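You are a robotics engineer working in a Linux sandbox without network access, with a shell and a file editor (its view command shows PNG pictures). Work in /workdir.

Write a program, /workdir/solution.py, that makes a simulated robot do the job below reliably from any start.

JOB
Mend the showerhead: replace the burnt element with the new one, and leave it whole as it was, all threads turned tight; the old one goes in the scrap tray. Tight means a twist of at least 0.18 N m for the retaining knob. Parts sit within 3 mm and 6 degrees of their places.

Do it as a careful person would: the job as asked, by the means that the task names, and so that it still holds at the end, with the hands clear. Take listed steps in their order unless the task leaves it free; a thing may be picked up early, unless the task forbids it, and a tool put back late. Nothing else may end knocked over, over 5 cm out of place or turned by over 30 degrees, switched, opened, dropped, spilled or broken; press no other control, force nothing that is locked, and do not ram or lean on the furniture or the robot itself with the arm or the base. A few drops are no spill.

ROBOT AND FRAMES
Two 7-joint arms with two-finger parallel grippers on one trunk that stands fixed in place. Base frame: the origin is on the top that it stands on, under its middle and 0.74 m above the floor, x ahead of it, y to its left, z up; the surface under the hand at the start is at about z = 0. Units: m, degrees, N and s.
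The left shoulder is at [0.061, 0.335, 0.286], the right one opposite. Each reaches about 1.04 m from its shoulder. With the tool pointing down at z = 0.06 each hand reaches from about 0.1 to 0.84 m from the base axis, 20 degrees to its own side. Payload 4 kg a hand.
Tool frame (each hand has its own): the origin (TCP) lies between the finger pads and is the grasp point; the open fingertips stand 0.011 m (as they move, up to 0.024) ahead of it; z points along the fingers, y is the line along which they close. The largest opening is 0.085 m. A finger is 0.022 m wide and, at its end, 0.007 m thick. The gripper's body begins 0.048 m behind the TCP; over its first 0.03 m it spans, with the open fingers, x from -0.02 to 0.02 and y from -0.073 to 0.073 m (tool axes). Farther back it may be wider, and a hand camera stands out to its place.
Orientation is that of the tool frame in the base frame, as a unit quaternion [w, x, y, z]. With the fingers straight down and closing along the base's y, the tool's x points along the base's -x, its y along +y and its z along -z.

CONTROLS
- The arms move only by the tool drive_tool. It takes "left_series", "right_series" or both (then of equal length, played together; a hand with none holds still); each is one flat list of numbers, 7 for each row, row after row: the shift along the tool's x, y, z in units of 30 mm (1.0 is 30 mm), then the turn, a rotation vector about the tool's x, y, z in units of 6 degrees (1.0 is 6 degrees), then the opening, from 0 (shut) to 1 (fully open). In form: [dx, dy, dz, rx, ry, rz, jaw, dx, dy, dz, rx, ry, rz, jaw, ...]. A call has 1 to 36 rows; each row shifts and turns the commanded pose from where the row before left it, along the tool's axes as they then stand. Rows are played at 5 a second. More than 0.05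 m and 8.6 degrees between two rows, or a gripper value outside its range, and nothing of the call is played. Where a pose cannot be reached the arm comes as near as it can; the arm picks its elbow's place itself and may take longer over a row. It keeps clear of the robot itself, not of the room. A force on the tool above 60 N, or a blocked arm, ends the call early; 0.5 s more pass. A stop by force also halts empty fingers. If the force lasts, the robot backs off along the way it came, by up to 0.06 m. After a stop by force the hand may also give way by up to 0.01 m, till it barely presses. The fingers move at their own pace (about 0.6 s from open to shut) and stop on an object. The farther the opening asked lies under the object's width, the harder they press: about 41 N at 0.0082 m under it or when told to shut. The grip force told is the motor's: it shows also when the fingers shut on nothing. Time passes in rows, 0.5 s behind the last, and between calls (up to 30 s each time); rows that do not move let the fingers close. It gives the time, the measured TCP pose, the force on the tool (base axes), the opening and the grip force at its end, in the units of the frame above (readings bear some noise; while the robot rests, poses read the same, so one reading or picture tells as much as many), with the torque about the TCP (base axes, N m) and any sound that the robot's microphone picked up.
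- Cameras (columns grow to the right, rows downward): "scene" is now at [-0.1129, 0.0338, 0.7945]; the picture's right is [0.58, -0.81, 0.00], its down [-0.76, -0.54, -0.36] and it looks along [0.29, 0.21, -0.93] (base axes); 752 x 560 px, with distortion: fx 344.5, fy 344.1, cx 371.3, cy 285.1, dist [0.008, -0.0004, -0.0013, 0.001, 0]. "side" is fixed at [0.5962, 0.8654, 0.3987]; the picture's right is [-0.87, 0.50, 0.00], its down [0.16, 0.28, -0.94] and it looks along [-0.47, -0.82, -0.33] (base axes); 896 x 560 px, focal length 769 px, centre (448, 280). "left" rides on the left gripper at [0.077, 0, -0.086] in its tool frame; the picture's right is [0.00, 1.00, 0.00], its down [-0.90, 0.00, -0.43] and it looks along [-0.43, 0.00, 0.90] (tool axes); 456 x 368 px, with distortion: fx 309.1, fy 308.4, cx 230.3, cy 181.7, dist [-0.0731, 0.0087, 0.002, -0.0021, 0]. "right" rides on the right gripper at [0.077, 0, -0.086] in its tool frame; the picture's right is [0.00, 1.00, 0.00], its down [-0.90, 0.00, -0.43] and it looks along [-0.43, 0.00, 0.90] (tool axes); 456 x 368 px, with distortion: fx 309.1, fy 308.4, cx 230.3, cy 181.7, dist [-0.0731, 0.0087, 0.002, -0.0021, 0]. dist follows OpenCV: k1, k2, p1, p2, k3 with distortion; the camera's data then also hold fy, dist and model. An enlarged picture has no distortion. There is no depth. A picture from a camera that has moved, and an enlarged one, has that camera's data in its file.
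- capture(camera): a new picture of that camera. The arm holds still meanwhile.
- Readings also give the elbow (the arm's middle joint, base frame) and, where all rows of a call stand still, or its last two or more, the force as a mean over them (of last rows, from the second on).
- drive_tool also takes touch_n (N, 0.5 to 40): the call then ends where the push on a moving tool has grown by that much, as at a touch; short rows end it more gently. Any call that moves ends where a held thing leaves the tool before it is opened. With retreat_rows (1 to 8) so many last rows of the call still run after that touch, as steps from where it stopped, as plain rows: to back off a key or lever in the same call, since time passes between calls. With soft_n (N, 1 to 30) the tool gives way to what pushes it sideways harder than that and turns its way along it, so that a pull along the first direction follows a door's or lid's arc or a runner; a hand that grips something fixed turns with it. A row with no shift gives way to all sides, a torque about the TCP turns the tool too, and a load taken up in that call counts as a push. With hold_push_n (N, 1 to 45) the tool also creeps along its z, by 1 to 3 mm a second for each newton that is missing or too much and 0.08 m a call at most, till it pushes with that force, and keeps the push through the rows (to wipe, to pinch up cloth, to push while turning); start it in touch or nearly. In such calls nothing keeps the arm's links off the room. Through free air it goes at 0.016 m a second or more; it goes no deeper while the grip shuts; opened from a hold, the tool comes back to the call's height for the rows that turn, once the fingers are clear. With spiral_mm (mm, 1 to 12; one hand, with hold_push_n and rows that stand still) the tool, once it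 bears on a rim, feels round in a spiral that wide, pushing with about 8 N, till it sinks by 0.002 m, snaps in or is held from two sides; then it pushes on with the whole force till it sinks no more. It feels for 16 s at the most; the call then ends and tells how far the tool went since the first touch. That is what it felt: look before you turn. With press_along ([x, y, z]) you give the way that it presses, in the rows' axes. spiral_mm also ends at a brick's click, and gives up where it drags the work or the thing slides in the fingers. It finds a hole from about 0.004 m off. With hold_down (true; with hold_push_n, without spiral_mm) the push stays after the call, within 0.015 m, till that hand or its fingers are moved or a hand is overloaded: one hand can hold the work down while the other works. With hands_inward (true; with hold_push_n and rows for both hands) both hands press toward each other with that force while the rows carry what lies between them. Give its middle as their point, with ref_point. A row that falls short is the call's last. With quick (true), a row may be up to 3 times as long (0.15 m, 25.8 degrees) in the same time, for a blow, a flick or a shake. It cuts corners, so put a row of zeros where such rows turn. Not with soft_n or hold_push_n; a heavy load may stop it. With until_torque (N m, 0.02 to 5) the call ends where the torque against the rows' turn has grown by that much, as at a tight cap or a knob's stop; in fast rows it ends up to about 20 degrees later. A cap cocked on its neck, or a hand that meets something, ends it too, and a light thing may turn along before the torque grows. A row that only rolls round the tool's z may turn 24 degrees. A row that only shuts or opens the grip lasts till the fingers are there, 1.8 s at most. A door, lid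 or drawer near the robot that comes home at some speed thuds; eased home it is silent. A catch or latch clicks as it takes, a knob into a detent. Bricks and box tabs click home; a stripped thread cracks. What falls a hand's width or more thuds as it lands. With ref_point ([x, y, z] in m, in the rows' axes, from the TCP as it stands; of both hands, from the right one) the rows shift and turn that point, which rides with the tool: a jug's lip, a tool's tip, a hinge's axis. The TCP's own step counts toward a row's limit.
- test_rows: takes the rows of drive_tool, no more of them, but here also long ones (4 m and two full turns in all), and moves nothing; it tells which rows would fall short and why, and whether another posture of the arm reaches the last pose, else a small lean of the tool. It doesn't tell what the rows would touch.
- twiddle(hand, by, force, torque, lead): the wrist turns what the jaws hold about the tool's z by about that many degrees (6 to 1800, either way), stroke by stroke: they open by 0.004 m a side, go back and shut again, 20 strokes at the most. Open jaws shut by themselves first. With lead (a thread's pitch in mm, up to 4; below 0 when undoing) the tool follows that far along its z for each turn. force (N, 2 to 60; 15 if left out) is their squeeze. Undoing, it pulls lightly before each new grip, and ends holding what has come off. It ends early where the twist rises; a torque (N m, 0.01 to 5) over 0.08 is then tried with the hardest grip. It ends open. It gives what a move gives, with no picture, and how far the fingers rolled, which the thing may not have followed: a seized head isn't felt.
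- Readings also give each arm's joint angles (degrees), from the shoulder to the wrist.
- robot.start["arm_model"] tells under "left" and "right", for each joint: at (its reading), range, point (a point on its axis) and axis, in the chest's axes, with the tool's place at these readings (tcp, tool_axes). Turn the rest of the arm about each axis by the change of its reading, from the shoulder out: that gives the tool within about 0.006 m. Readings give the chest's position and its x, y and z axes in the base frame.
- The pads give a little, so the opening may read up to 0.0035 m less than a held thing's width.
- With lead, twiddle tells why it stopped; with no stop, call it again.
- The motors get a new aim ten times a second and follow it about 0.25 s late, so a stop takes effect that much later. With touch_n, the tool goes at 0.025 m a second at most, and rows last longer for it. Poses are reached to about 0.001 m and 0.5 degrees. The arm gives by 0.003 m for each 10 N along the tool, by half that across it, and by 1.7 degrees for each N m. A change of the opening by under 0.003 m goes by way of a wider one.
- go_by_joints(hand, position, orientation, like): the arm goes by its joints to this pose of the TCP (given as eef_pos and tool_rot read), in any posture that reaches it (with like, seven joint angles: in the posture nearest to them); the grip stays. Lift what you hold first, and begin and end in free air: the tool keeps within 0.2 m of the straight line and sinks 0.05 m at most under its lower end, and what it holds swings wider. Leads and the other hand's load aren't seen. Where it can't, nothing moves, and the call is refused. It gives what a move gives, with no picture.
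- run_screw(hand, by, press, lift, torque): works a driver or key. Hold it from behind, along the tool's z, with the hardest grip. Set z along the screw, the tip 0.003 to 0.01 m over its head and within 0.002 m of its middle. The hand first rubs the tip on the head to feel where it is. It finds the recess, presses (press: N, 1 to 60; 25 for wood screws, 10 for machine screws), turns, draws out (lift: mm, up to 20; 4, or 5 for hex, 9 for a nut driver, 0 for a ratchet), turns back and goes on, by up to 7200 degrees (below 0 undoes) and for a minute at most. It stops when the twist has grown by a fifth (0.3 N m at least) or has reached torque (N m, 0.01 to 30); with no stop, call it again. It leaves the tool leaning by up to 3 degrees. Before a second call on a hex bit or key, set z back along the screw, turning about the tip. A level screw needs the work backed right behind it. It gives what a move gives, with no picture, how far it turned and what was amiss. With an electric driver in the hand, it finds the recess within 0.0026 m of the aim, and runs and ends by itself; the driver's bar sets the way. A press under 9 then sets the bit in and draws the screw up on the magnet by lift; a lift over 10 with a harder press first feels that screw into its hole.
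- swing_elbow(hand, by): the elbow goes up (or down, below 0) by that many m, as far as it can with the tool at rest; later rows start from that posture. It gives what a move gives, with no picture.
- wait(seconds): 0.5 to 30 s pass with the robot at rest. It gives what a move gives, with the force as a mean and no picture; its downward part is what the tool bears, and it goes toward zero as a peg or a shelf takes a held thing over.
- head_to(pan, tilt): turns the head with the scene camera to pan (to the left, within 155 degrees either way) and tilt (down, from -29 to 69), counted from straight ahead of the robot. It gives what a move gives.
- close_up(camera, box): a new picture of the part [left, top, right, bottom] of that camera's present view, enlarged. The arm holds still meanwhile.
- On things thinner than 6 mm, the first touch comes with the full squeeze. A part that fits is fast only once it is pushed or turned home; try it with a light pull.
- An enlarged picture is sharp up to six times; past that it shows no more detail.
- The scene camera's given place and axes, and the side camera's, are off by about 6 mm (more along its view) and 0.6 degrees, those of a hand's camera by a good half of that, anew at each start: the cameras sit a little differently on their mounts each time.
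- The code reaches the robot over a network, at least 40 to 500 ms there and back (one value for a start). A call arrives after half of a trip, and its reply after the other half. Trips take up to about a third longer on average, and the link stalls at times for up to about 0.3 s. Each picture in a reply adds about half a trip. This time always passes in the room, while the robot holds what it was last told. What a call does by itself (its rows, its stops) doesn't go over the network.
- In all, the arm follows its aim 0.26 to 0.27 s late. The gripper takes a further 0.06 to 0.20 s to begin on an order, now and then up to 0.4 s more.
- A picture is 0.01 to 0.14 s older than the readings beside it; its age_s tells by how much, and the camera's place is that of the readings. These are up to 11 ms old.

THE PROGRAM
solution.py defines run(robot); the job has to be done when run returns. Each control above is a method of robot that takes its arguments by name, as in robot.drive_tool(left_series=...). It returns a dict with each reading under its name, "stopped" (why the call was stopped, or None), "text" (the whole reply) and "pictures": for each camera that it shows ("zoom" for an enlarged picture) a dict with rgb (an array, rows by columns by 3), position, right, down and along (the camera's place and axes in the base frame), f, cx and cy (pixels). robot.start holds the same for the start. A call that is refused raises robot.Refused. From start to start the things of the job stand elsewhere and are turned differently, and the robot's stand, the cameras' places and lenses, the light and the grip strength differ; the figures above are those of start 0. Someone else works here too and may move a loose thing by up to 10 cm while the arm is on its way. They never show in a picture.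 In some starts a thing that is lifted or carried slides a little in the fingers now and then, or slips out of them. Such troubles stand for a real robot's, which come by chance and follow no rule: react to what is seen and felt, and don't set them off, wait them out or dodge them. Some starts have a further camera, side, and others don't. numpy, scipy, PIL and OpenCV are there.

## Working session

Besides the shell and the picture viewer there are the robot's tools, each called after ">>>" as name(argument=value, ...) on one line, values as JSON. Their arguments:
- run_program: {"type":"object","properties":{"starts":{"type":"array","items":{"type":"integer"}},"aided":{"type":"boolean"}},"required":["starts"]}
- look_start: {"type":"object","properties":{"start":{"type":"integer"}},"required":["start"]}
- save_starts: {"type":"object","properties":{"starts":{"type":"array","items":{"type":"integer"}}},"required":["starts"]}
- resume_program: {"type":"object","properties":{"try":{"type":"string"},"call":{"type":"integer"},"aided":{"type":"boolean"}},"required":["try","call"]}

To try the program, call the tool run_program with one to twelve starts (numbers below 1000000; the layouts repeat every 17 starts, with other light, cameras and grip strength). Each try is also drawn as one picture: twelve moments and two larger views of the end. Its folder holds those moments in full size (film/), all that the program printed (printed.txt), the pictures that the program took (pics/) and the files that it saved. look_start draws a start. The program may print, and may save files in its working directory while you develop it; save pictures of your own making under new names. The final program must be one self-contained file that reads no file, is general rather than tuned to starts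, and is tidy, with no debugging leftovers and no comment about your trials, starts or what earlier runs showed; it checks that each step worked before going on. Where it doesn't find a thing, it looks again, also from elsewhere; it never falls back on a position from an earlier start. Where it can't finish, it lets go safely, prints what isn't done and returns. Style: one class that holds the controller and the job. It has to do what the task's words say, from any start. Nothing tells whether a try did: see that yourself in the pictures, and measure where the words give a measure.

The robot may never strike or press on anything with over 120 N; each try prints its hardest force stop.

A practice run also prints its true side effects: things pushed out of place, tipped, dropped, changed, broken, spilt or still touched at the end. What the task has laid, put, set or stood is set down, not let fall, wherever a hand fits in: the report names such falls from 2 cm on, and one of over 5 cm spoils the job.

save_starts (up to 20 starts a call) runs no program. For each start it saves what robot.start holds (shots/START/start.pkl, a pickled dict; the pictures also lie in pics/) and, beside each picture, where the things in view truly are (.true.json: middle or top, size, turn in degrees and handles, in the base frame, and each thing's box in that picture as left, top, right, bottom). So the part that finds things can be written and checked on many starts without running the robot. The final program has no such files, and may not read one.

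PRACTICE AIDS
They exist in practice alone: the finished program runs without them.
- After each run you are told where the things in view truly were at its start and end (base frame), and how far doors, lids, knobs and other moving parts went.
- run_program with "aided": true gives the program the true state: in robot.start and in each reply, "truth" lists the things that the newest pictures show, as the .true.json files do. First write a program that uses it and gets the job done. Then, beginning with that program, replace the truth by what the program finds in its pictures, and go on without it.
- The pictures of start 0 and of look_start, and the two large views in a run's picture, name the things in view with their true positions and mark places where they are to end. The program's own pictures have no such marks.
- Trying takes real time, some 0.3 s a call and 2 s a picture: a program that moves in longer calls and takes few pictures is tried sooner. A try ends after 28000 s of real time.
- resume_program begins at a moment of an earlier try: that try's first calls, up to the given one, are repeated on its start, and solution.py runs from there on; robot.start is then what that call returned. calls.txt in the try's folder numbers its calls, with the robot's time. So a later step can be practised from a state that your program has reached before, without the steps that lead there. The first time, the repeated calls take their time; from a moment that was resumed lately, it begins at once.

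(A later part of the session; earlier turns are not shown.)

```bash
cd /workdir && cat src/e_find.py
```

```text
    # ------------------------------------------------------------ finding things

    @staticmethod
    def chroma(view):
        """The logs of red and of blue over green, and that of green."""
        return np.dstack([view.log[..., ::2] - view.log[..., 1:2], view.log[..., 1]])

    def learn_table_colour(self, hand, views):
        """The table's colour in this hand's camera: the most common one on the plane of the table."""
        points = self.grid(0.4, 0.01)
        points = points[points[:, 0] > 0.0]
        samples = np.vstack([
            self.sample(self.chroma(view), self.project(view, points[self.visible(view, points, self.fingers(view))]))
            for view in views])
        counts, reds, blues = np.histogram2d(*samples.T[:2], bins=np.arange(-1.0, 1.0, 0.03))
        red, blue = np.unravel_index(ndimage.gaussian_filter(counts, 1.0).argmax(), counts.shape)
        near = np.linalg.norm(samples[:, :2] - [reds[red], blues[blue]] - 0.015, axis=1) < 0.1
        self.table_colour[hand] = np.median(samples[near], axis=0)

    def coloured(self, view, colour):
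        """A picture that is 1 where the view has this colour."""
        *middle, tolerance, darkest, lightest = COLOURS[colour]
        shades = self.chroma(view) - self.table_colour[view.hand]
        return ((np.linalg.norm(shades[..., :2] - middle, axis=2) < tolerance)
                & (shades[..., 2] > darkest) & (shades[..., 2] < lightest)).astype(np.float32)

    def seat(self, name, rod=None):
        """Where the foot of the body or of a part is when it sits on the showerhead."""
        return np.r_[(self.rod if rod is None else rod)[:2], 0.0 if name == "body" else PARTS[name].seat]

    def held_pose(self, hand):
        """The foot and the axis of what a hand holds."""
        tcp, tool = self.measured(hand)
        return tcp + tool @ self.held[hand].foot, tool @ self.held[hand].axis

    def hiders(self, hand, name, foot):
        """The solids that may hide a thing at this place from a hand's camera."""
        held = self.held[hand]
        solids = self.solids(held.name, *self.held_pose(hand)) if held else []
        solids += [(np.r_[arm.base, 0.0], UP, 0.3, 0.046) for arm in self.arms.values()]
        rod = foot if name in ("body", "pipe", *self.stack) else self.rod
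        for other in ("body", *self.stack) if rod is not None else ():
            solids += self.solids(other, self.seat(other, rod)) if other != name else []
        return solids

    def face_points(self, name):
        height, inner, outer = SHAPES[name].face
        return np.array([[*(self.heading(30.0 * k) * (outer if k % 2 else inner)), height] for k in range(12)])

    def has_colour(self, view, name, foot):
        points = foot + self.face_points(name)
        points = points[self.visible(view, points, [*self.fingers(view), *self.hiders(view.hand, name, foot)])]
        colour = self.sample(self.coloured(view, SHAPES[name].colour), self.project(view, points))
        return len(points) >= 3 and colour.mean() > 0.45

    def confirm(self, view, name, foot, reach, rises=None):
        """The fit of an upright thing that is expected within reach of a place, if it is there; else None."""
        rises = rises or ([0.0] if view.hand in self.mount else CAMERA_DOUBT)
        found = self.fit_standing(view, name, foot, reach, self.hiders(view.hand, name, foot), rises)
        good = found.score > GOOD_FIT and found.points >= 25 and self.has_colour(view, name, found.foot)
        return found if good else None

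    def foot_on_rod(self, view, name):
        """Where the foot of a part on the rod is, at its seat or above it; None if it is not there."""
        foot, hiders = self.seat(name), self.hiders(view.hand, name, self.rod)
        shift, _ = self.search(view, name, foot, UP, np.arange(-0.003, 0.016, 0.0005)[:, None] * UP, hiders)
        found = self.fit(view, name, foot + shift, UP, np.eye(3, 6) * [[0.0005], [0.0005], [0.005]], hiders)
        return found.foot if found.score > GOOD_FIT and self.has_colour(view, name, found.foot) else None

    def find(self, view, name, height):
        """The best fit of an upright thing with its foot at this height, anywhere in the picture; else None."""
        shape, (rows, columns) = SHAPES[name], view.rgb.shape[:2]
        pixels = np.mgrid[0:columns:2, 0:rows:2].reshape(2, -1).T
        feet = self.on_plane(view, pixels, (height + shape.face[0]) * UP) - shape.face[0] * UP
        possible = (np.abs(feet[:, 0] - 0.3) < 0.35) & (np.abs(feet[:, 1]) < 0.62)
        taken = [(place, PARTS[other].radius) for other, place in self.loose.items() if other != name]
        taken += [(POST_BALLS[0], 0.05), *((arm.base, 0.05) for arm in self.arms.values())]
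        if self.rod is not None and name not in ("body", *self.stack):
            taken.append((self.rod, 0.055))
        for place, radius in taken:
            possible &= np.linalg.norm(feet[:, :2] - place[:2], axis=1) > radius
        feet = feet[possible]
        faces = self.project(view, feet[:, None] + self.face_points(name))
        feet = feet[self.sample(self.coloured(view, shape.colour), faces).mean(1) > 0.5]
        if len(feet) == 0:
            return None
        circle = np.array([[*self.heading(angle), 0.0] for angle in np.arange(0.0, 360.0, 18.0)])
        rings = [z * UP + radius * circle for z, radius in shape.rings if z > shape.face[0] - 0.006]
        ways = np.tile(np.cross(UP, circle), (len(rings), 1))
        scores = self.edge_support(view, feet[:, None] + np.vstack(rings), ways).mean(1)
        fits = []
        while scores.max() > 0.15 and len(fits) < 4:
            foot = feet[scores.argmax()]
            scores[np.linalg.norm(feet - foot, axis=1) < 0.012] = 0.0
            fits.append(self.confirm(view, name, foot, 0.004, CAMERA_DOUBT[1:4]))
        return max(filter(None, fits), key=self.merit, default=None)

    def fit_resting(self, view, name, place, axis):
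        """The fit of a part that rests near a place, about along this axis. It also tells the part's place."""
        foot, hiders = self.resting_foot(name, place, axis), self.hiders(view.hand, name, None)
        foot = foot + self.search(view, name, foot, axis, self.grid(0.003, 0.0005), hiders)[0]
        found = self.fit(view, name, foot, axis, np.diag([0.005, 0.005, 0.002, 0.0, 0.0, 0.1])[[0, 1, 2, 5]], hiders)
        found.place = np.r_[(found.foot + PARTS[name].height / 2.0 * found.axis)[:2], place[2]]
        return found

    def contour(self, view, name, middle, axis):
        """Points round the contour of a plain cylinder of a part's size, evenly spread in the picture."""
        part, (first, second) = PARTS[name], self.across(axis)
        angles = np.linspace(0.0, 2.0 * np.pi, 24, endpoint=False)[:, None]
        ring = middle + part.radius * (np.cos(angles) * first + np.sin(angles) * second)
        corners = np.vstack([ring - part.height / 2.0 * axis, ring + part.height / 2.0 * axis])
        hull = cv2.convexHull(self.project(view, corners).astype(np.float32), returnPoints=False).ravel()
        corners = corners[np.r_[hull, hull[0]]]
        lengths = np.r_[0.0, np.linalg.norm(np.diff(self.project(view, corners), axis=0), axis=1).cumsum()]
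        return np.array([np.interp(np.linspace(0.0, lengths[-1], 37), lengths, column) for column in corners.T]).T

    def match_contour(self, view, name, place, axis, colour, shown):
        """Where near a place a part that rests along this axis best fills a patch of its colour, and how well."""
        middle, shifts = place + self.half_height(name, axis) * UP, self.grid(0.021, 0.0015)
        corners = self.contour(view, name, middle, axis)
        points, ways = (corners[1:] + corners[:-1]) / 2.0, np.diff(corners, axis=0) / 0.004
        inside, edge, outside = (self.project(view, middle + size * (points - middle) + shifts[:, None])
                                 for size in (0.8, 1.0, 1.2))
        weights = self.sample(shown, edge)
        agreement = (self.sample(colour, inside) - self.sample(colour, outside)
                     + self.edge_support(view, points + shifts[:, None], ways))
        scores = 0.5 * (weights * agreement).sum(1) / (0.8 * weights.sum(1) + 0.2 * len(points))
        return SimpleNamespace(score=scores.max(), place=place + shifts[scores.argmax()], axis=axis)

    def find_fallen(self, view, name):
        """Whatever in a picture may be a part that rests on an end or on its side, the most likely first."""
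        colour, shown = self.coloured(view, SHAPES[name].colour), self.unhidden(view, name)
        points = np.dstack([self.map_points(), np.full(MAP_SHAPE, PARTS[name].radius)])
        cells = self.sample(colour * shown, self.project(view, points))
        spots = ndimage.gaussian_filter(cells, 2.5) - ndimage.gaussian_filter(cells, 7.0)
        spots[self.ground > CLUTTER_HEIGHT] = 0.0
        axes = [UP, *(np.r_[self.heading(angle), 0.0] for angle in range(0, 180, 10))]
        matches = []
        while spots.max() > 0.12 and len(matches) < 5:
            place = np.r_[points[np.unravel_index(spots.argmax(), MAP_SHAPE)][:2], TRAY_FLOOR / 2.0]
            spots[np.linalg.norm(points[..., :2] - place[:2], axis=-1) < 0.03] = 0.0
            matches.append(max((self.match_contour(view, name, place, axis, colour, shown) for axis in axes),
                               key=lambda match: match.score))
        return sorted((match for match in matches if match.score > FALLEN_FIT), key=lambda match: -match.score)

    def end_evidence(self, view, name, found):
        """How clearly a picture shows the edges that belong to a part which lies as fitted."""
        marks = self.outline(view, name, found.foot, found.axis, self.hiders(view.hand, name, None), END_MARKS[name])
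        pixels, normals = self.edge_normals(view, *marks)
        sides = self.sample(view.log, pixels + np.arange(-2.0, 3.0)[:, None, None] * normals)
        return (np.minimum(np.ptp(sides, axis=0).max(1) / 0.25, 1.0) - 0.4).sum()

    def tell_ends(self, view, name, match):
        """The fit of a fallen part in a close picture, with its axis toward its top; None if it is not borne out."""
        rough = self.fit_resting(view, name, match.place, match.axis)
        expected = self.fallen.get(name, UP)
        found = max((self.fit_resting(view, name, rough.place, axis) for axis in (rough.axis, -rough.axis)),
                    key=lambda fit: self.end_evidence(view, name, fit) + fit.axis @ expected)
        return found if found.score > SURE_FIT else None

    def fit_pipe(self, view, rod):
        """The direction in which the pipe leaves the showerhead, and the merit of that fit."""
        foot, hiders = np.r_[rod[:2], PIPE_HEIGHT], self.hiders(view.hand, "pipe", rod)
        pale, blocking = self.coloured(view, "pale"), [*hiders, *self.fingers(view)]

        def stripe(angle):
            along, aside = np.r_[self.heading(angle), 0.0], np.r_[self.heading(angle + 90.0), 0.0]
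            middles = foot + np.outer(np.linspace(0.07, 0.115, 8), along)
            points = middles[:, None] + np.outer([-0.02, -0.008, 0.008, 0.02], aside)
            shown = self.visible(view, points.reshape(-1, 3), blocking).reshape(-1, 4)
            return (self.sample(pale, self.project(view, points)) * shown * [-1, 1, 1, -1]).sum()

        def support(angle):
            points, ways = self.outline(view, "pipe", foot, np.r_[self.heading(angle), 0.0], hiders)
            return self.edge_support(view, points, ways).sum()

        rough = max(range(-180, 180, 3), key=stripe)
        if stripe(rough) < 3.0:
            return rough, 0.0
        angle = max(rough + np.arange(-5.0, 5.1, 0.7), key=support)
        freedom = [[0, 0, 0, 0, 0, 0.05], [0.001, 0, 0, 0, 0, 0], [0, 0.001, 0, 0, 0, 0]]
        found = self.fit(view, "pipe", foot, np.r_[self.heading(angle), 0.0], freedom, hiders)
        return self.bearing(found.foot[:2] + 0.1 * found.axis[:2] - rod[:2]), self.merit(found)

    def find_tray(self, view, colour):
        """The cells of the map that a tray of this colour covers, as far as the picture shows it; else None."""
        points = np.dstack([self.map_points(), np.full(MAP_SHAPE, TRAY_HEIGHT / 2.0)])
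        cells = self.sample(self.coloured(view, colour), self.project(view, points)) > 0.5
        labels, count = ndimage.label(ndimage.binary_opening(cells, iterations=2))
        if count == 0:
            return None
        hull = cv2.convexHull(np.argwhere(labels == np.bincount(labels[labels > 0]).argmax())[:, ::-1].astype(np.int32))
        short, long = sorted(MAP_CELL * np.array(cv2.minAreaRect(hull)[1]))
        return cv2.fillConvexPoly(np.zeros(MAP_SHAPE, np.uint8), hull, 1) > 0 if 0.06 < short and long < 0.19 else None

    # -------------------------------------------------------- filling in the map

    def unhidden(self, view, without=None):
        """A picture that is 0 where the hand and the things with known places, but for one, cover the table."""
        solids = self.fingers(view) + self.hiders(view.hand, None, None)
        if self.rod is not None:
            solids += self.solids("pipe", np.r_[self.rod, PIPE_HEIGHT], np.r_[self.heading(self.pipe), 0.0])
        for name, place in self.loose.items():
            solids += self.solids(name, place) if name != without else []
        mask = np.ones(view.rgb.shape[:2], np.float32)
        angles = np.linspace(0.0, 2.0 * np.pi, 16, endpoint=False)[:, None]
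        for foot, axis, length, radius in solids:
            first, second = self.across(axis)
            ring = foot + (radius + 0.01) * (np.cos(angles) * first + np.sin(angles) * second)
            pixels = self.project(view, np.vstack([ring - 0.005 * axis, ring + (length + 0.01) * axis]))
            cv2.fillConvexPoly(mask, cv2.convexHull(np.clip(pixels, -1e4, 1e4).astype(np.int32)), 0.0)
        return mask

    def strange_cells(self, view):
        """The cells, apart from those round the showerhead, where a picture shows neither table nor a known thing."""
        strange = cv2.erode(1.0 - self.coloured(view, "nearly table"), np.ones((4, 4))) * self.unhidden(view)
        cells = self.sample(strange, self.project(view, np.dstack([self.map_points(), np.zeros(MAP_SHAPE)]))) > 0.5
        from_rod, from_pipe = self.showerhead_distance()
        return cells & (from_rod > 0.085) & (from_pipe > 0.045)

    def add_to_map(self, view):
        """Where a picture shows the bare table, nothing stands anywhere along the line of sight."""
        bare = cv2.erode(self.coloured(view, "table"), np.ones((5, 5))) * self.unhidden(view)
        for level, height in enumerate(OPEN_LEVELS):
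            pixels = self.project(view, np.dstack([self.map_points(), np.full(MAP_SHAPE, height)]))
            self.open_at[level] |= self.sample(bare, pixels) > 0.5
        self.covered |= self.strange_cells(view)
        for colour in ("red", "yellow"):
            cells = self.find_tray(view, colour)
            if cells is not None:
                self.in_tray |= cells
        self.open_at[0] &= ~self.in_tray
        self.update_ground()

    def update_ground(self):
        """Heights from the lines of sight. What ends the bare table ahead, like the leaflet, rises from its edge."""
        carved = np.where(self.open_at.any(0), OPEN_LEVELS[self.open_at.argmax(0)], CLUTTER_HEIGHT) * self.covered
        ahead = self.map_points()[..., 0]
        edge = np.maximum((ahead * ndimage.binary_opening(self.open_at[0], np.ones((1, 7)))).max(0), LEAFLET_FROM)
        self.ground = np.maximum(carved, np.minimum(LEAFLET_SLOPE * (ahead - edge), LEAFLET_HEIGHT))
        near_tray = ndimage.binary_dilation(self.in_tray, iterations=3)
        self.ground[near_tray] = np.minimum(self.ground[near_tray], TRAY_HEIGHT)
        self.ground[self.in_tray] = TRAY_HEIGHT

    # --------------------------------------------------------------- calibration

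    def fit_mount(self, hand, views, name, foot):
        """The correction of a camera's place with which its pictures of one thing agree; None if they don't."""
        mount, doubt = np.zeros(6), np.array([0.0035, 0.0035, 0.006] + [0.006] * 3 + [0.02] * 2)

        def errors(unknowns):
            changes, columns = unknowns * doubt, [unknowns * 0.3]
            for view, scale, points, normals, targets, weights in sights:
                self.remount(view, changes[:6])
                misses = ((self.project(view, foot + np.r_[changes[6:], 0.0] + points) - targets) * normals).sum(1)
                columns.append(np.arcsinh(misses * scale / 0.0002) * np.sqrt(8.0 * weights / weights.sum()))
            return np.concatenate(columns)

        for reach, rises in ((0.018, CAMERA_DOUBT), (0.003, [0.0])):
            fits = [(view, self.confirm(view, name, foot, reach, rises)) for view in views]
            fits = [(view, found) for view, found in fits if found and found.score > SURE_FIT - 0.05]
            if len(fits) < 3:
                return None
            sights = []
            for view, found in fits:
                points, *rest = self.matches(view, name, found.foot, UP, self.hiders(hand, name, found.foot), 0.0006)
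                scale = np.linalg.norm(found.foot - view.origin) / view.focal[0]
                sights.append((view, scale, points - found.foot, *rest))
            changes = optimize.least_squares(errors, np.r_[mount, 0.0, 0.0] / doubt).x * doubt
            mount, foot = changes[:6], foot + np.r_[changes[6:], 0.0]
            for view in views:
                self.remount(view, mount)
        return mount if max(np.linalg.norm(found.foot - foot) for _, found in fits) < 0.0015 else None

    def fit_held(self, hand):
        """See how the part sits between the fingers. Tell whether it was seen."""
        held = self.held[hand]
        part, (foot, axis), (tcp, tool) = PARTS[held.name], self.held_pose(hand), self.measured(hand)
        view = self.close_up(hand, foot + part.height / 2.0 * axis, part.radius + 0.022)
        shifts = self.grid(0.016, 0.001, tool[:, 0], tool[:, 2])
        sliding = np.c_[(tool * [0.005, 0.0005, 0.005]).T, np.zeros((3, 3))]
        tipping = np.vstack([sliding, np.r_[np.zeros(3), 0.03 * tool[:, 1]]])
        fits = []
        for lean in HELD_LEANS[:1] if held.name == "knob" else HELD_LEANS:
            leaning = self.turn(np.radians(lean) * tool[:, 1]) @ axis
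            lowered = foot + part.height * (axis - leaning)
            shift, _ = self.search(view, held.name, lowered, leaning, shifts)
            found = self.fit(view, held.name, lowered + shift, leaning, tipping if lean else sliding)
            fits.append((found.score - (TILT_DOUBT + 0.003 * abs(lean) if lean else 0.0), found))
        found = max(fits, key=lambda fit: fit[0])[1]
        if found.score > GOOD_FIT:
            held.foot, held.axis = tool.T @ (found.foot - tcp), tool.T @ found.axis
        return found.score > GOOD_FIT
```

```bash
cd /workdir && cat d1.py; for s in 200 205; do echo == $s; grep -E "DROP|matches|ends|graspat|TROUBLE|GAVEUP|NOTOPPLE|STEP|step" runs/032_start$s/log.txt | cut -c1-230; done
```

```text
# ---------------------------------------------------------------- dev harness
import pickle, re, time, traceback, zlib, base64
np.set_printoptions(precision=1, suppress=True, linewidth=200, legacy='1.25')
TN = {"knob": "retaining knob", "rose": "spray rose", "strainer": "strainer disc", "chamber": "heating chamber",
      "body": "shower body"}
RESUME = None
STOP = None


class Dev(Mender):
    n = 0
    step = 0
    quiet = False
    truth = {}

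    def note(s, *a):
        with open('log.txt', 'a') as f:
            print(f"{s.n:3d} {s.state['time']:6.1f}", *a, file=f)

    def call(s, control, **k):
        s.n += 1
        try:
            r = super().call(control, **k)
        except s.robot.Refused as e:
            s.note('REFUSED', control, str(e)[:200]); raise
        if hasattr(s, 'tw') and s.worker: s.tw.append(r.get(s.worker + '_ft_torque', [0] * 3)[2])
        if r.get('pictures'):
            s.truth = {t['name']: t for t in r.get('truth') or []}
        h = re.findall(r'heard[^\n]*', r['text'])
        if h: s.note('HEARD', h)
        if r['stopped'] and 'asked' not in r['stopped'] or 'out of reach' in r['text']: s.note('STOP', r['text'].split(chr(10))[-1][:300], [r[h + '_eef_pos'] for h in HANDS])
        for hand in HANDS:
            if s.held[hand] and not s.holds(hand, s.held[hand].width): s.note('LOST', hand, s.held[hand].name, s.state[hand + '_width'])
        return r

    def true(s, name):
        t = s.truth.get(TN.get(name, name))
        if t is None: return None
        xy = np.array(t['centre'][:2]) + (.036 * s.heading(t['yaw']) if name == 'body' else 0)
        return np.r_[xy, t.get('foot_top_z', [np.nan])[0]]

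    def fit_standing(s, *a, **k):
        s.last = super().fit_standing(*a, **k); return s.last

    def find(s, *a):
        s.quiet = True; r = super().find(*a); s.quiet = False
        if r: s.note(' find', a[1], r.foot * 1000, round(r.score, 2), r.points)
        return r

    def fit(s, *a):
        s.last = super().fit(*a); return s.last

    def foot_on_rod(s, view, name):
        r = super().foot_on_rod(view, name); t = s.true(name)
        s.note(' onrod' if r is not None else ' NOTONROD', name, round(s.last.score, 2), s.last.points, '' if r is None else (r - s.seat(name)) * 1000, '' if t is None or r is None else f'err {(r - t) * 1000}')
        return r

    def confirm(s, view, name, foot, reach, rises=None):
        r = super().confirm(view, name, foot, reach, rises)
        if not s.quiet:
            t = s.true(name); f = s.last
            s.note(' see' if r else ' NOSEE', name, f.foot * 1000, 'moved', (f.foot - foot) * 1000, round(f.score, 2), f.points,
                   '' if t is None else f'err {(f.foot - t) * 1000}')
        return r

    def fit_mount(s, hand, *a):
        s.quiet = True; r = super().fit_mount(hand, *a); s.quiet = False
        s.note(' mount', hand, len(a[0]), r if r is None else r * 1000); return r

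    def fit_held(s, hand):
        r = super().fit_held(hand); h = s.held[hand]; t = s.true(h.name)
        s.note(' held' if r else ' NOHELD', h.name, h.foot * 1000, round(s.upright_tilt(hand), 1),
               '' if t is None else f'err {(s.held_pose(hand)[0] - t) * 1000}')
        return r

    def grasp(s, hand, name, foot):
        super().grasp(hand, name, foot); s.note(' grasp', hand, name, s.aim[hand][3:], s.held[hand].foot * 1000, s.state[hand + '_width'], s.state[hand + '_force'])

    def lower(s, hand, pose, f):
        r = super().lower(hand, pose, f); s.note(' lower', pose[:3] * 1000, pose[3:], round(r * 1000, 1), s.state[hand + '_force']); return r

    def let_go(s, hand):
        n = s.held[hand].name; r = super().let_go(hand); s.note(' letgo', n, r * 1000); return r

    def tighten_knob(s, foot):
        s.tw = []; r = super().tighten_knob(foot); s.note(' twist', round(s.aim[s.worker][3], 1), s.tw[-3:], r); return r

    def knob_is_on_thread(s):
        r = super().knob_is_on_thread(); s.note(' onthread', r, round(s.aim[s.worker][2] * 1000, 1)); return r

    def turn_knob(s, foot, yaw, step=ROLL_STEP, **o):
        y = s.aim[s.worker][3]; r = super().turn_knob(foot, yaw, step, **o); w = s.worker
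        if abs(yaw - y) > 4: s.note(' turn', round(y), round(s.aim[w][3]), round(r[0][2] * 1000, 1), r[1], s.state[w + '_force'], s.state[w + '_ft_torque'], s.state[w + '_width'])
        return r

    def plan_hold(s, *a):
        r = super().plan_hold(*a); s.note(' plan', a[0], r and (round(r.score, 2), r.elbow_out, r.lean, round(r.wait_yaw), np.round(r.stroke))); return r

    def in_reach(s, hand, poses):
        s.n += 1; r = super().in_reach(hand, poses)
        if not r: s.note(' NOREACH', hand, s.aim[hand] * [1000, 1000, 1000, 1, 1], poses[-1] * [1000, 1000, 1000, 1, 1])
        return r

    def is_bare(s, *a):
        r = super().is_bare(*a)
        if not r: s.note(' NOTBARE', a[1] * 1000)
        return r

    def attempt(s, action):
        try:
            action(); return True
        except (RuntimeError, s.robot.Refused) as e:
            print(f"{s.n} Trouble: {e}."); s.note('TROUBLE', e); return False

    def mend(s):
        steps = s.steps()
        while s.step < len(steps) and s.step != STOP:
            d = {k: v for k, v in s.__dict__.items() if k not in ('robot', 'last')}
            d['state'] = {k: v for k, v in s.state.items() if k not in ('pictures', 'truth')}
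            open(f'state_{s.step}_{s.n}.pkl', 'wb').write(zlib.compress(pickle.dumps(d)))
            s.note('STEP', s.step, steps[s.step][0], s.worker)
            if not s.do_step(steps[s.step][1]): break
            s.step += 1
        if s.step != STOP: s.attempt(s.withdraw)
        s.note('END', s.step); print('END', s.step, 'of', len(steps))


def run(robot):
    if RESUME:
        s = Dev.__new__(Dev); s.__dict__.update(pickle.loads(zlib.decompress(base64.b64decode(RESUME)))); s.robot = robot; s.state.update(robot.start)
    else:
        s = Dev(robot)
    try:
        s.mend()
    except Exception:
        s.note('CRASH', traceback.format_exc()); print('CRASH', traceback.format_exc()[-300:])
== 200
  0    0.0 STEP 0 find the showerhead, the new element and the scrap tray None
 28   45.3 STEP 1 unscrew the knob None
 62  102.3  graspat right knob [183.6 160.  143.  210.6   0. ] short 0.0 0.0321 [-0.6, 1.8, -1.0]
110  262.6  matches knob [(0.89, [278.0, 8.0], [0.0, 0.0, 1.0])]
111  262.6  ends knob [([0.0, 0.0, 1.0], 8.2, 0.78), ([0.0, 0.0, -1.0], -6.1, 0.81)] [1.3 1. ] sign -1
117  275.8 TROUBLE the fingers missed the knob
121  283.3  matches knob [(0.77, [229.0, 56.0], [0.0, 0.0, 1.0])]
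122  283.3  ends knob [([0.0, 0.0, 1.0], 13.2, 0.82), ([0.0, 0.0, -1.0], -6.4, 0.75)] [ 1.4 -0.7] sign -1
128  302.6  graspat right knob [230.4  43.9  30.  300.   50. ] short 0.0 0.0311 [0.6, 0.3, -0.3]
139  327.6  matches knob [(0.74, [360.0, 30.0], [0.0, 1.0, 0.0])]
140  327.6  ends knob [([-0.01, 1.0, 0.0], 11.4, 0.6), ([0.0, -1.0, 0.0], -4.1, 0.43)] None sign -1
146  346.3  graspat right knob [360.  11.  30. 270.  50.] short 0.0 0.0312 [-0.7, 0.8, 0.9]
157  366.4  matches knob [(0.89, [276.0, 5.0], [0.0, 0.0, 1.0])]
158  366.4  ends knob [([0.0, 0.0, 1.0], -8.6, 0.49), ([0.0, 0.0, -1.0], 9.4, 0.74)] [1.5 0.2] sign -1
161  369.7  matches knob [(0.88, [276.0, 5.0], [0.0, 0.0, 1.0])]
162  369.7  ends knob [([0.0, 0.0, 1.0], -8.7, 0.49), ([0.0, 0.0, -1.0], 9.4, 0.74)] [1.6 0.1] sign 1
167  381.2  graspat right knob [284.1  12.6  30.  225.  -40. ] short 0.0 0.0321 [0.1, 0.1, 1.1]
179  415.1  matches knob [(0.86, [292.0, 39.0], [-0.98, 0.17, 0.0])]
180  415.1  ends knob [([-0.99, 0.14, 0.0], -2.6, 0.55), ([0.99, -0.12, 0.0], 8.0, 0.62)] None sign 1
185  427.5  graspat right knob [310.2  35.2  30.  170.  -40. ] short 0.0 0.0318 [-0.1, -1.4, 0.3]
198  461.9  matches knob [(0.92, [337.0, 37.0], [0.0, 0.0, 1.0])]
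199  461.9  ends knob [([0.0, 0.0, 1.0], 11.0, 0.79), ([0.0, 0.0, -1.0], -6.3, 0.78)] [ 0.1 -0.4] sign 1
199  461.9 STEP 2 take off the rose right
205  473.2  graspat right rose [183.1 160.1 129.  234.6   0. ] short 0.0 0.0321 [-0.1, 0.3, 0.6]
213  488.1 STEP 3 take off the strainer right
219  499.6  graspat right strainer [183.4 160.4 111.  234.6   0. ] short 0.0 0.0221 [-0.5, -0.1, 0.7]
227  513.3 STEP 4 take off the chamber right
233  526.0  graspat right chamber [183.3 160.2  88.  234.6   0. ] short 0.0 0.0476 [0.3, 0.2, 0.3]
244  543.6  matches chamber [(0.92, [194.0, 21.0], [0.0, 0.0, 1.0]), (0.92, [194.0, 21.0], [0.0, 0.0, 1.0]), (0.91, [196.0, 22.0], [0.0, 0.0, 1.0])]
245  543.6  ends chamber [([0.0, 0.0, 1.0], 9.0, 0.89), ([0.0, 0.0, -1.0], -12.0, 0.93)] [-0.  -0.1] sign -1
251  565.4  graspat right chamber [198.  13.  36. 300.  50.] short 0.0 0.0482 [0.5, -0.1, 0.6]
264  600.4  matches chamber [(0.84, [44.0, -150.0], [1.0, 0.0, 0.0]), (0.8, [44.0, -146.0], [1.0, 0.0, 0.0])]
265  600.4  ends chamber [([1.0, 0.0, 0.0], 5.9, 0.89), ([-1.0, -0.0, 0.0], 6.5, 0.89)] [0.2 0. ] sign -1
271  621.0  graspat right chamber [  52.2 -151.    34.   360.    50. ] short 0.0 0.0478 [-0.6, 1.3, 0.7]
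282  645.7  matches chamber [(0.72, [268.0, 43.0], [0.0, 0.0, 1.0])]
283  645.7  ends chamber [([0.0, 0.0, 1.0], -1.2, 0.74), ([0.0, 0.0, -1.0], 7.0, 0.92)] None sign -1
286  649.1  matches chamber [(0.68, [268.0, 42.0], [0.0, 0.0, 1.0]), (0.67, [270.0, 45.0], [0.0, 0.0, 1.0])]
287  649.1  ends chamber [([0.0, 0.0, 1.0], -0.5, 0.74), ([0.0, 0.0, -1.0], 2.4, 0.91)] None sign 1
292  661.9  graspat right chamber [271.8  46.6  36.  225.  -40. ] short 0.0 0.048 [-0.5, 0.7, 0.6]
303  690.4  matches chamber [(0.82, [141.0, -460.0], [0.77, 0.64, 0.0]), (0.81, [140.0, -460.0], [0.77, 0.64, 0.0])]
304  690.4  ends chamber [([0.74, 0.67, 0.0], 9.9, 0.88), ([-0.74, -0.67, 0.0], 7.2, 0.83)] [0.5 0.2] sign 1
310  712.9  graspat right chamber [ 131.6 -462.2   34.   222.    50. ] short 0.0 0.0482 [-0.5, 0.1, 0.7]
322  748.5  matches chamber [(0.92, [140.0, 17.0], [0.0, 0.0, 1.0]), (0.92, [141.0, 17.0], [0.0, 0.0, 1.0]), (0.89, [140.0, 16.0], [0.0, 0.0, 1.0])]
323  748.5  ends chamber [([0.0, 0.0, 1.0], 9.0, 0.91), ([0.0, 0.0, -1.0], -10.1, 0.94)] [ 0.6 -0.4] sign 1
323  748.5 STEP 5 move the burnt element to the scrap tray right
341  780.2  graspat right burnt element [183.8 159.7  84.  222.6   0. ] short -0.0 0.0312 [0.1, 0.6, 0.2]
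355  812.8 DROP burnt element [409.6  16.9  85.  124.6  55. ]
368  827.7  matches burnt element []
371  832.8  matches burnt element []
374  836.2  matches burnt element []
377  840.1  matches burnt element []
381  847.6  matches burnt element []
384  851.5  matches burnt element []
387  855.0  matches burnt element [(0.94, [409.0, 17.0], [-0.64, 0.77, 0.0]), (0.61, [414.0, 10.0], [0.0, 0.0, 1.0])]
390  859.2  matches burnt element [(0.89, [412.0, 19.0], [-0.64, 0.77, 0.0])]
391  859.2  ends burnt element [([-0.58, 0.81, 0.0], 0.0, 0.78), ([0.59, -0.81, 0.0], 10.8, 0.82)] [ 1.  -0.4] sign 0
394  863.0  matches burnt element [(0.9, [410.0, 19.0], [-0.64, 0.77, 0.0])]
395  863.0  ends burnt element [([-0.58, 0.81, 0.0], 0.0, 0.78), ([0.59, -0.81, 0.0], 10.7, 0.82)] [ 0.7 -0.5] sign 0
400  876.8  graspat right burnt element [405.  24.  30. 126.  50.] short 0.0 0.0309 [0.3, -0.3, -0.8]
412  904.4  matches burnt element [(0.93, [127.0, -468.0], [0.87, 0.5, 0.0])]
413  904.4  ends burnt element [([0.82, 0.57, 0.0], 0.0, 0.74), ([-0.82, -0.57, 0.0], 5.2, 0.72)] [-0.5  0.1] sign 0
419  925.8  graspat right burnt element [ 119.  -470.4   30.   214.7   50. ] short 0.0 0.0313 [-0.8, -0.7, -0.1]
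431  962.7  matches burnt element [(0.96, [207.0, 12.0], [0.0, 0.0, 1.0]), (0.95, [208.0, 13.0], [0.0, 0.0, 1.0])]
432  962.7  ends burnt element [([0.0, 0.0, 1.0], 7.3, 0.92), ([0.0, 0.0, -1.0], 0.0, 0.93)] [ 0.7 -0.2] sign 0
438  974.4  graspat right burnt element [205.2  10.9  54.  211.9   0. ] short -0.0 0.0313 [0.3, -0.9, -0.6]
448  989.6 STEP 6 put on the new element right
454 1001.4  graspat right new element [171.1 287.3  50.8 180.3 -30. ] short 0.0 0.0311 [0.2, -0.6, 0.6]
468 1029.8  graspat right new element [413.8   5.8  54.1 233.3   0. ] short -0.0 0.0319 [-0.6, 0.0, -0.5]
475 1047.1 DROP new element [197.7 291.3  75.  180.3 -35. ]
488 1060.5  matches new element [(0.76, [170.0, 295.0], [0.0, 0.0, 1.0]), (0.67, [40.0, 4.0], [-0.17, 0.98, 0.0]), (0.65, [40.0, 1.0], [0.0, 1.0, 0.0])]
491 1065.9  matches new element [(0.69, [174.0, 292.0], [0.0, 0.0, 1.0]), (0.66, [139.0, 296.0], [-0.87, 0.5, 0.0]), (0.63, [-107.0, 207.0], [0.0, 1.0, 0.0]), (0.56, [-106.0, 214.0], [0.17, 0.98, 0.0])]
492 1065.9  ends new element [([0.0, 0.0, 1.0], 17.1, 0.93), ([0.0, 0.0, -1.0], -1.5, 0.87)] [-0.1 -0.7] sign 0
495 1069.6  matches new element [(0.65, [166.0, 293.0], [0.0, 0.0, 1.0]), (0.64, [-112.0, 202.0], [-0.17, 0.98, 0.0]), (0.58, [190.0, 239.0], [1.0, 0.0, 0.0]), (0.57, [192.0, 239.0], [1.0, 0.0, 0.0])]
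496 1069.6  ends new element [([0.0, 0.0, 1.0], 16.6, 0.93), ([0.0, 0.0, -1.0], -1.9, 0.87)] [-0.1 -0.5] sign 0
== 205
  0    0.0 STEP 0 find the showerhead, the new element and the scrap tray None
 28   41.8 STEP 1 unscrew the knob None
 62   96.6  graspat right knob [247.6 -70.7 143.   69.6   0. ] short 0.0 0.0317 [-1.5, 0.5, 0.6]
106  243.1  matches knob [(0.87, [299.0, -223.0], [0.0, 0.0, 1.0])]
107  243.1  ends knob [([0.0, 0.0, 1.0], 7.4, 0.75), ([0.0, 0.0, -1.0], -6.3, 0.75)] [0.2 0.4] sign -1
113  255.5 TROUBLE the fingers missed the knob
117  262.6  matches knob [(0.89, [363.0, -228.0], [0.0, 0.0, 1.0])]
118  262.6  ends knob [([0.0, 0.0, 1.0], 5.1, 0.71), ([0.0, 0.0, -1.0], -6.3, 0.73)] [0.1 0. ] sign -1
123  273.8  graspat right knob [ 368.1 -219.6   30.   240.   -40. ] short 0.0 0.032 [-0.2, -0.5, -0.9]
134  302.8  matches knob [(0.84, [92.0, -473.0], [0.94, 0.34, 0.0])]
135  302.8  ends knob [([0.92, 0.39, 0.0], 13.3, 0.65), ([-0.92, -0.39, 0.0], -1.6, 0.56)] None sign -1
141  324.6  graspat right knob [  73.6 -479.5   30.   200.    50. ] short 0.0 0.032 [-0.4, 0.5, 0.6]
153  354.4  matches knob [(0.91, [300.0, -225.0], [0.0, 0.0, 1.0])]
154  354.4  ends knob [([0.0, 0.0, 1.0], -8.1, 0.49), ([0.0, 0.0, -1.0], 9.0, 0.75)] [ 1.4 -0.7] sign -1
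157  357.0  matches knob [(0.91, [300.0, -224.0], [0.0, 0.0, 1.0])]
158  357.0  ends knob [([0.0, 0.0, 1.0], -8.3, 0.49), ([0.0, 0.0, -1.0], 8.4, 0.75)] [ 1.3 -0.4] sign 1
163  367.7  graspat right knob [ 309.7 -218.4   30.   210.   -40. ] short 0.0 0.0312 [-0.4, -0.4, -0.6]
166  379.4 TROUBLE the right arm was stopped: stopped in row 12 (right hand): the held thing left the tool; the commanded pose is now the measured one
181  394.3  matches knob []
    if not s.do_step(steps[s.step][1]): break
  File "solution.py", line 2341, in do_step
    if not super().do_step(lambda: None):
  File "solution.py", line 2116, in do_step
```

```bash
cd /workdir && sed -n '/STEP 1/,/STEP 2/p' runs/032_start205/log.txt | cut -c1-260 | tail -40; sed -n '/^16[0-9]/p;/^17[0-9]/p;/^18[0-9]/p' runs/032_start205/log.txt | cut -c1-200 | tail -30; ls runs/032_start205/ runs/032_start205/pics | head -70
```

```text
  File "solution.py", line 2349, in run
    s.mend()
    ~~~~~~^^
  File "solution.py", line 2254, in mend
    if not s.do_step(steps[s.step][1]): break
           ~~~~~~~~~^^^^^^^^^^^^^^^^^^
  File "solution.py", line 2341, in do_step
    if s.flips: s.flip(name)
                ~~~~~~^^^^^^
  File "solution.py", line 2314, in flip
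    s.settle()
    ~~~~~~~~^^
  File "solution.py", line 2308, in settle
    if not super().do_step(lambda: None):
           ~~~~~~~~~~~~~~~^^^^^^^^^^^^^^
  File "solution.py", line 2116, in do_step
    if self.attempt(self.get_ready) and self.attempt(action):
       ~~~~~~~~~~~~^^^^^^^^^^^^^^^^
  File "solution.py", line 2243, in attempt
    action(); return True
    ~~~~~~^^
  File "solution.py", line 2110, in get_ready
    self.find_lost()
    ~~~~~~~~~~~~~~^^
  File "solution.py", line 1408, in find_lost
    self.find_on_table(hand, name)
    ~~~~~~~~~~~~~~~~~~^^^^^^^^^^^^
  File "solution.py", line 1449, in find_on_table
    self.search_for(hand, name, finder)
    ~~~~~~~~~~~~~~~^^^^^^^^^^^^^^^^^^^^
  File "solution.py", line 1319, in search_for
    found = finder(view)
  File "solution.py", line 1440, in finder
    for match in self.find_fallen(view, name):
                 ~~~~~~~~~~~~~~~~^^^^^^^^^^^^
  File "solution.py", line 2289, in find_fallen
    r = [m for m in r if np.linalg.norm(m.place - place) < .01 and abs(m.axis @ s.fallen[name]) > .9] or [SimpleNamespace(place=place, axis=s.fallen[name], score=0)]
                                                                                                                                            ~~~~~~~~^^^^^^
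KeyError: 'knob'

163  367.7  graspat right knob [ 309.7 -218.4   30.   210.   -40. ] short 0.0 0.0312 [-0.4, -0.4, -0.6]
166  379.4 HEARD ['heard: thud, thud']
166  379.4 STOP stopped in row 12 (right hand): the held thing left the tool; the commanded pose is now the measured one [[0.3402, 0.5598, 0.2998], [0.3754, -0.2919, 0.186]]
166  379.4 LOST right knob 0.0001
166  379.4 TROUBLE the right arm was stopped: stopped in row 12 (right hand): the held thing left the tool; the commanded pose is now the measured one
167  381.0  letgo knob [ 368.5 -289.9  172. ]
171  385.0  see rose [247.4 -71.1  66.2] moved [-0.3 -0.6  0.2] 0.82 109 err [-0.6 -0.1  0.2]
172  385.0  NOTONROD knob 0.27 72  
175  388.9  see rose [247.8 -71.1  66.1] moved [0.4 0.  0.1] 0.79 111 err [-0.2 -0.1  0.1]
176  388.9  NOTONROD knob 0.27 72  
179  394.3  see rose [247.4 -71.1  66. ] moved [-0.4  0.  -0. ] 0.83 110 err [-0.6 -0.1 -0. ]
180  394.3  NOTONROD knob 0.32 72  
181  394.3 PIC far knob | right | [0.0, 0.0, 0.0] | ([0.576, -0.226, 0.016], 90, -166.0)
181  394.3  matches knob []
181  394.3 CRASH Traceback (most recent call last):
runs/032_start205/:
calls.txt
film
film.png
log.txt
pics
printed.txt
solution.py
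state_0_0.pkl
state_1_28.pkl

runs/032_start205/pics:
000_left.json
000_left.png
000_right.json
000_right.png
000_scene.json
000_scene.png
000_side.json
000_side.png
009_left.json
009_left.png
012_left.json
012_left.png
016_left.json
016_left.png
019_left.json
019_left.png
023_right.json
023_right.png
026_right.json
026_right.png
030_right.json
030_right.png
033_right.json
033_right.png
037_zoom.json
037_zoom.png
040_zoom.json
040_zoom.png
044_zoom.json
044_zoom.png
047_zoom.json
047_zoom.png
051_zoom.json
051_zoom.png
054_zoom.json
054_zoom.png
061_zoom.json
061_zoom.png
067_zoom.json
067_zoom.png
072_zoom.json
072_zoom.png
124_right.json
124_right.png
125_zoom.json
125_zoom.png
132_right.json
132_right.png
133_zoom.json
133_zoom.png
145_right.json
145_right.png
146_zoom.json
146_zoom.png
156_right.json
156_right.png
157_zoom.json
157_zoom.png
```

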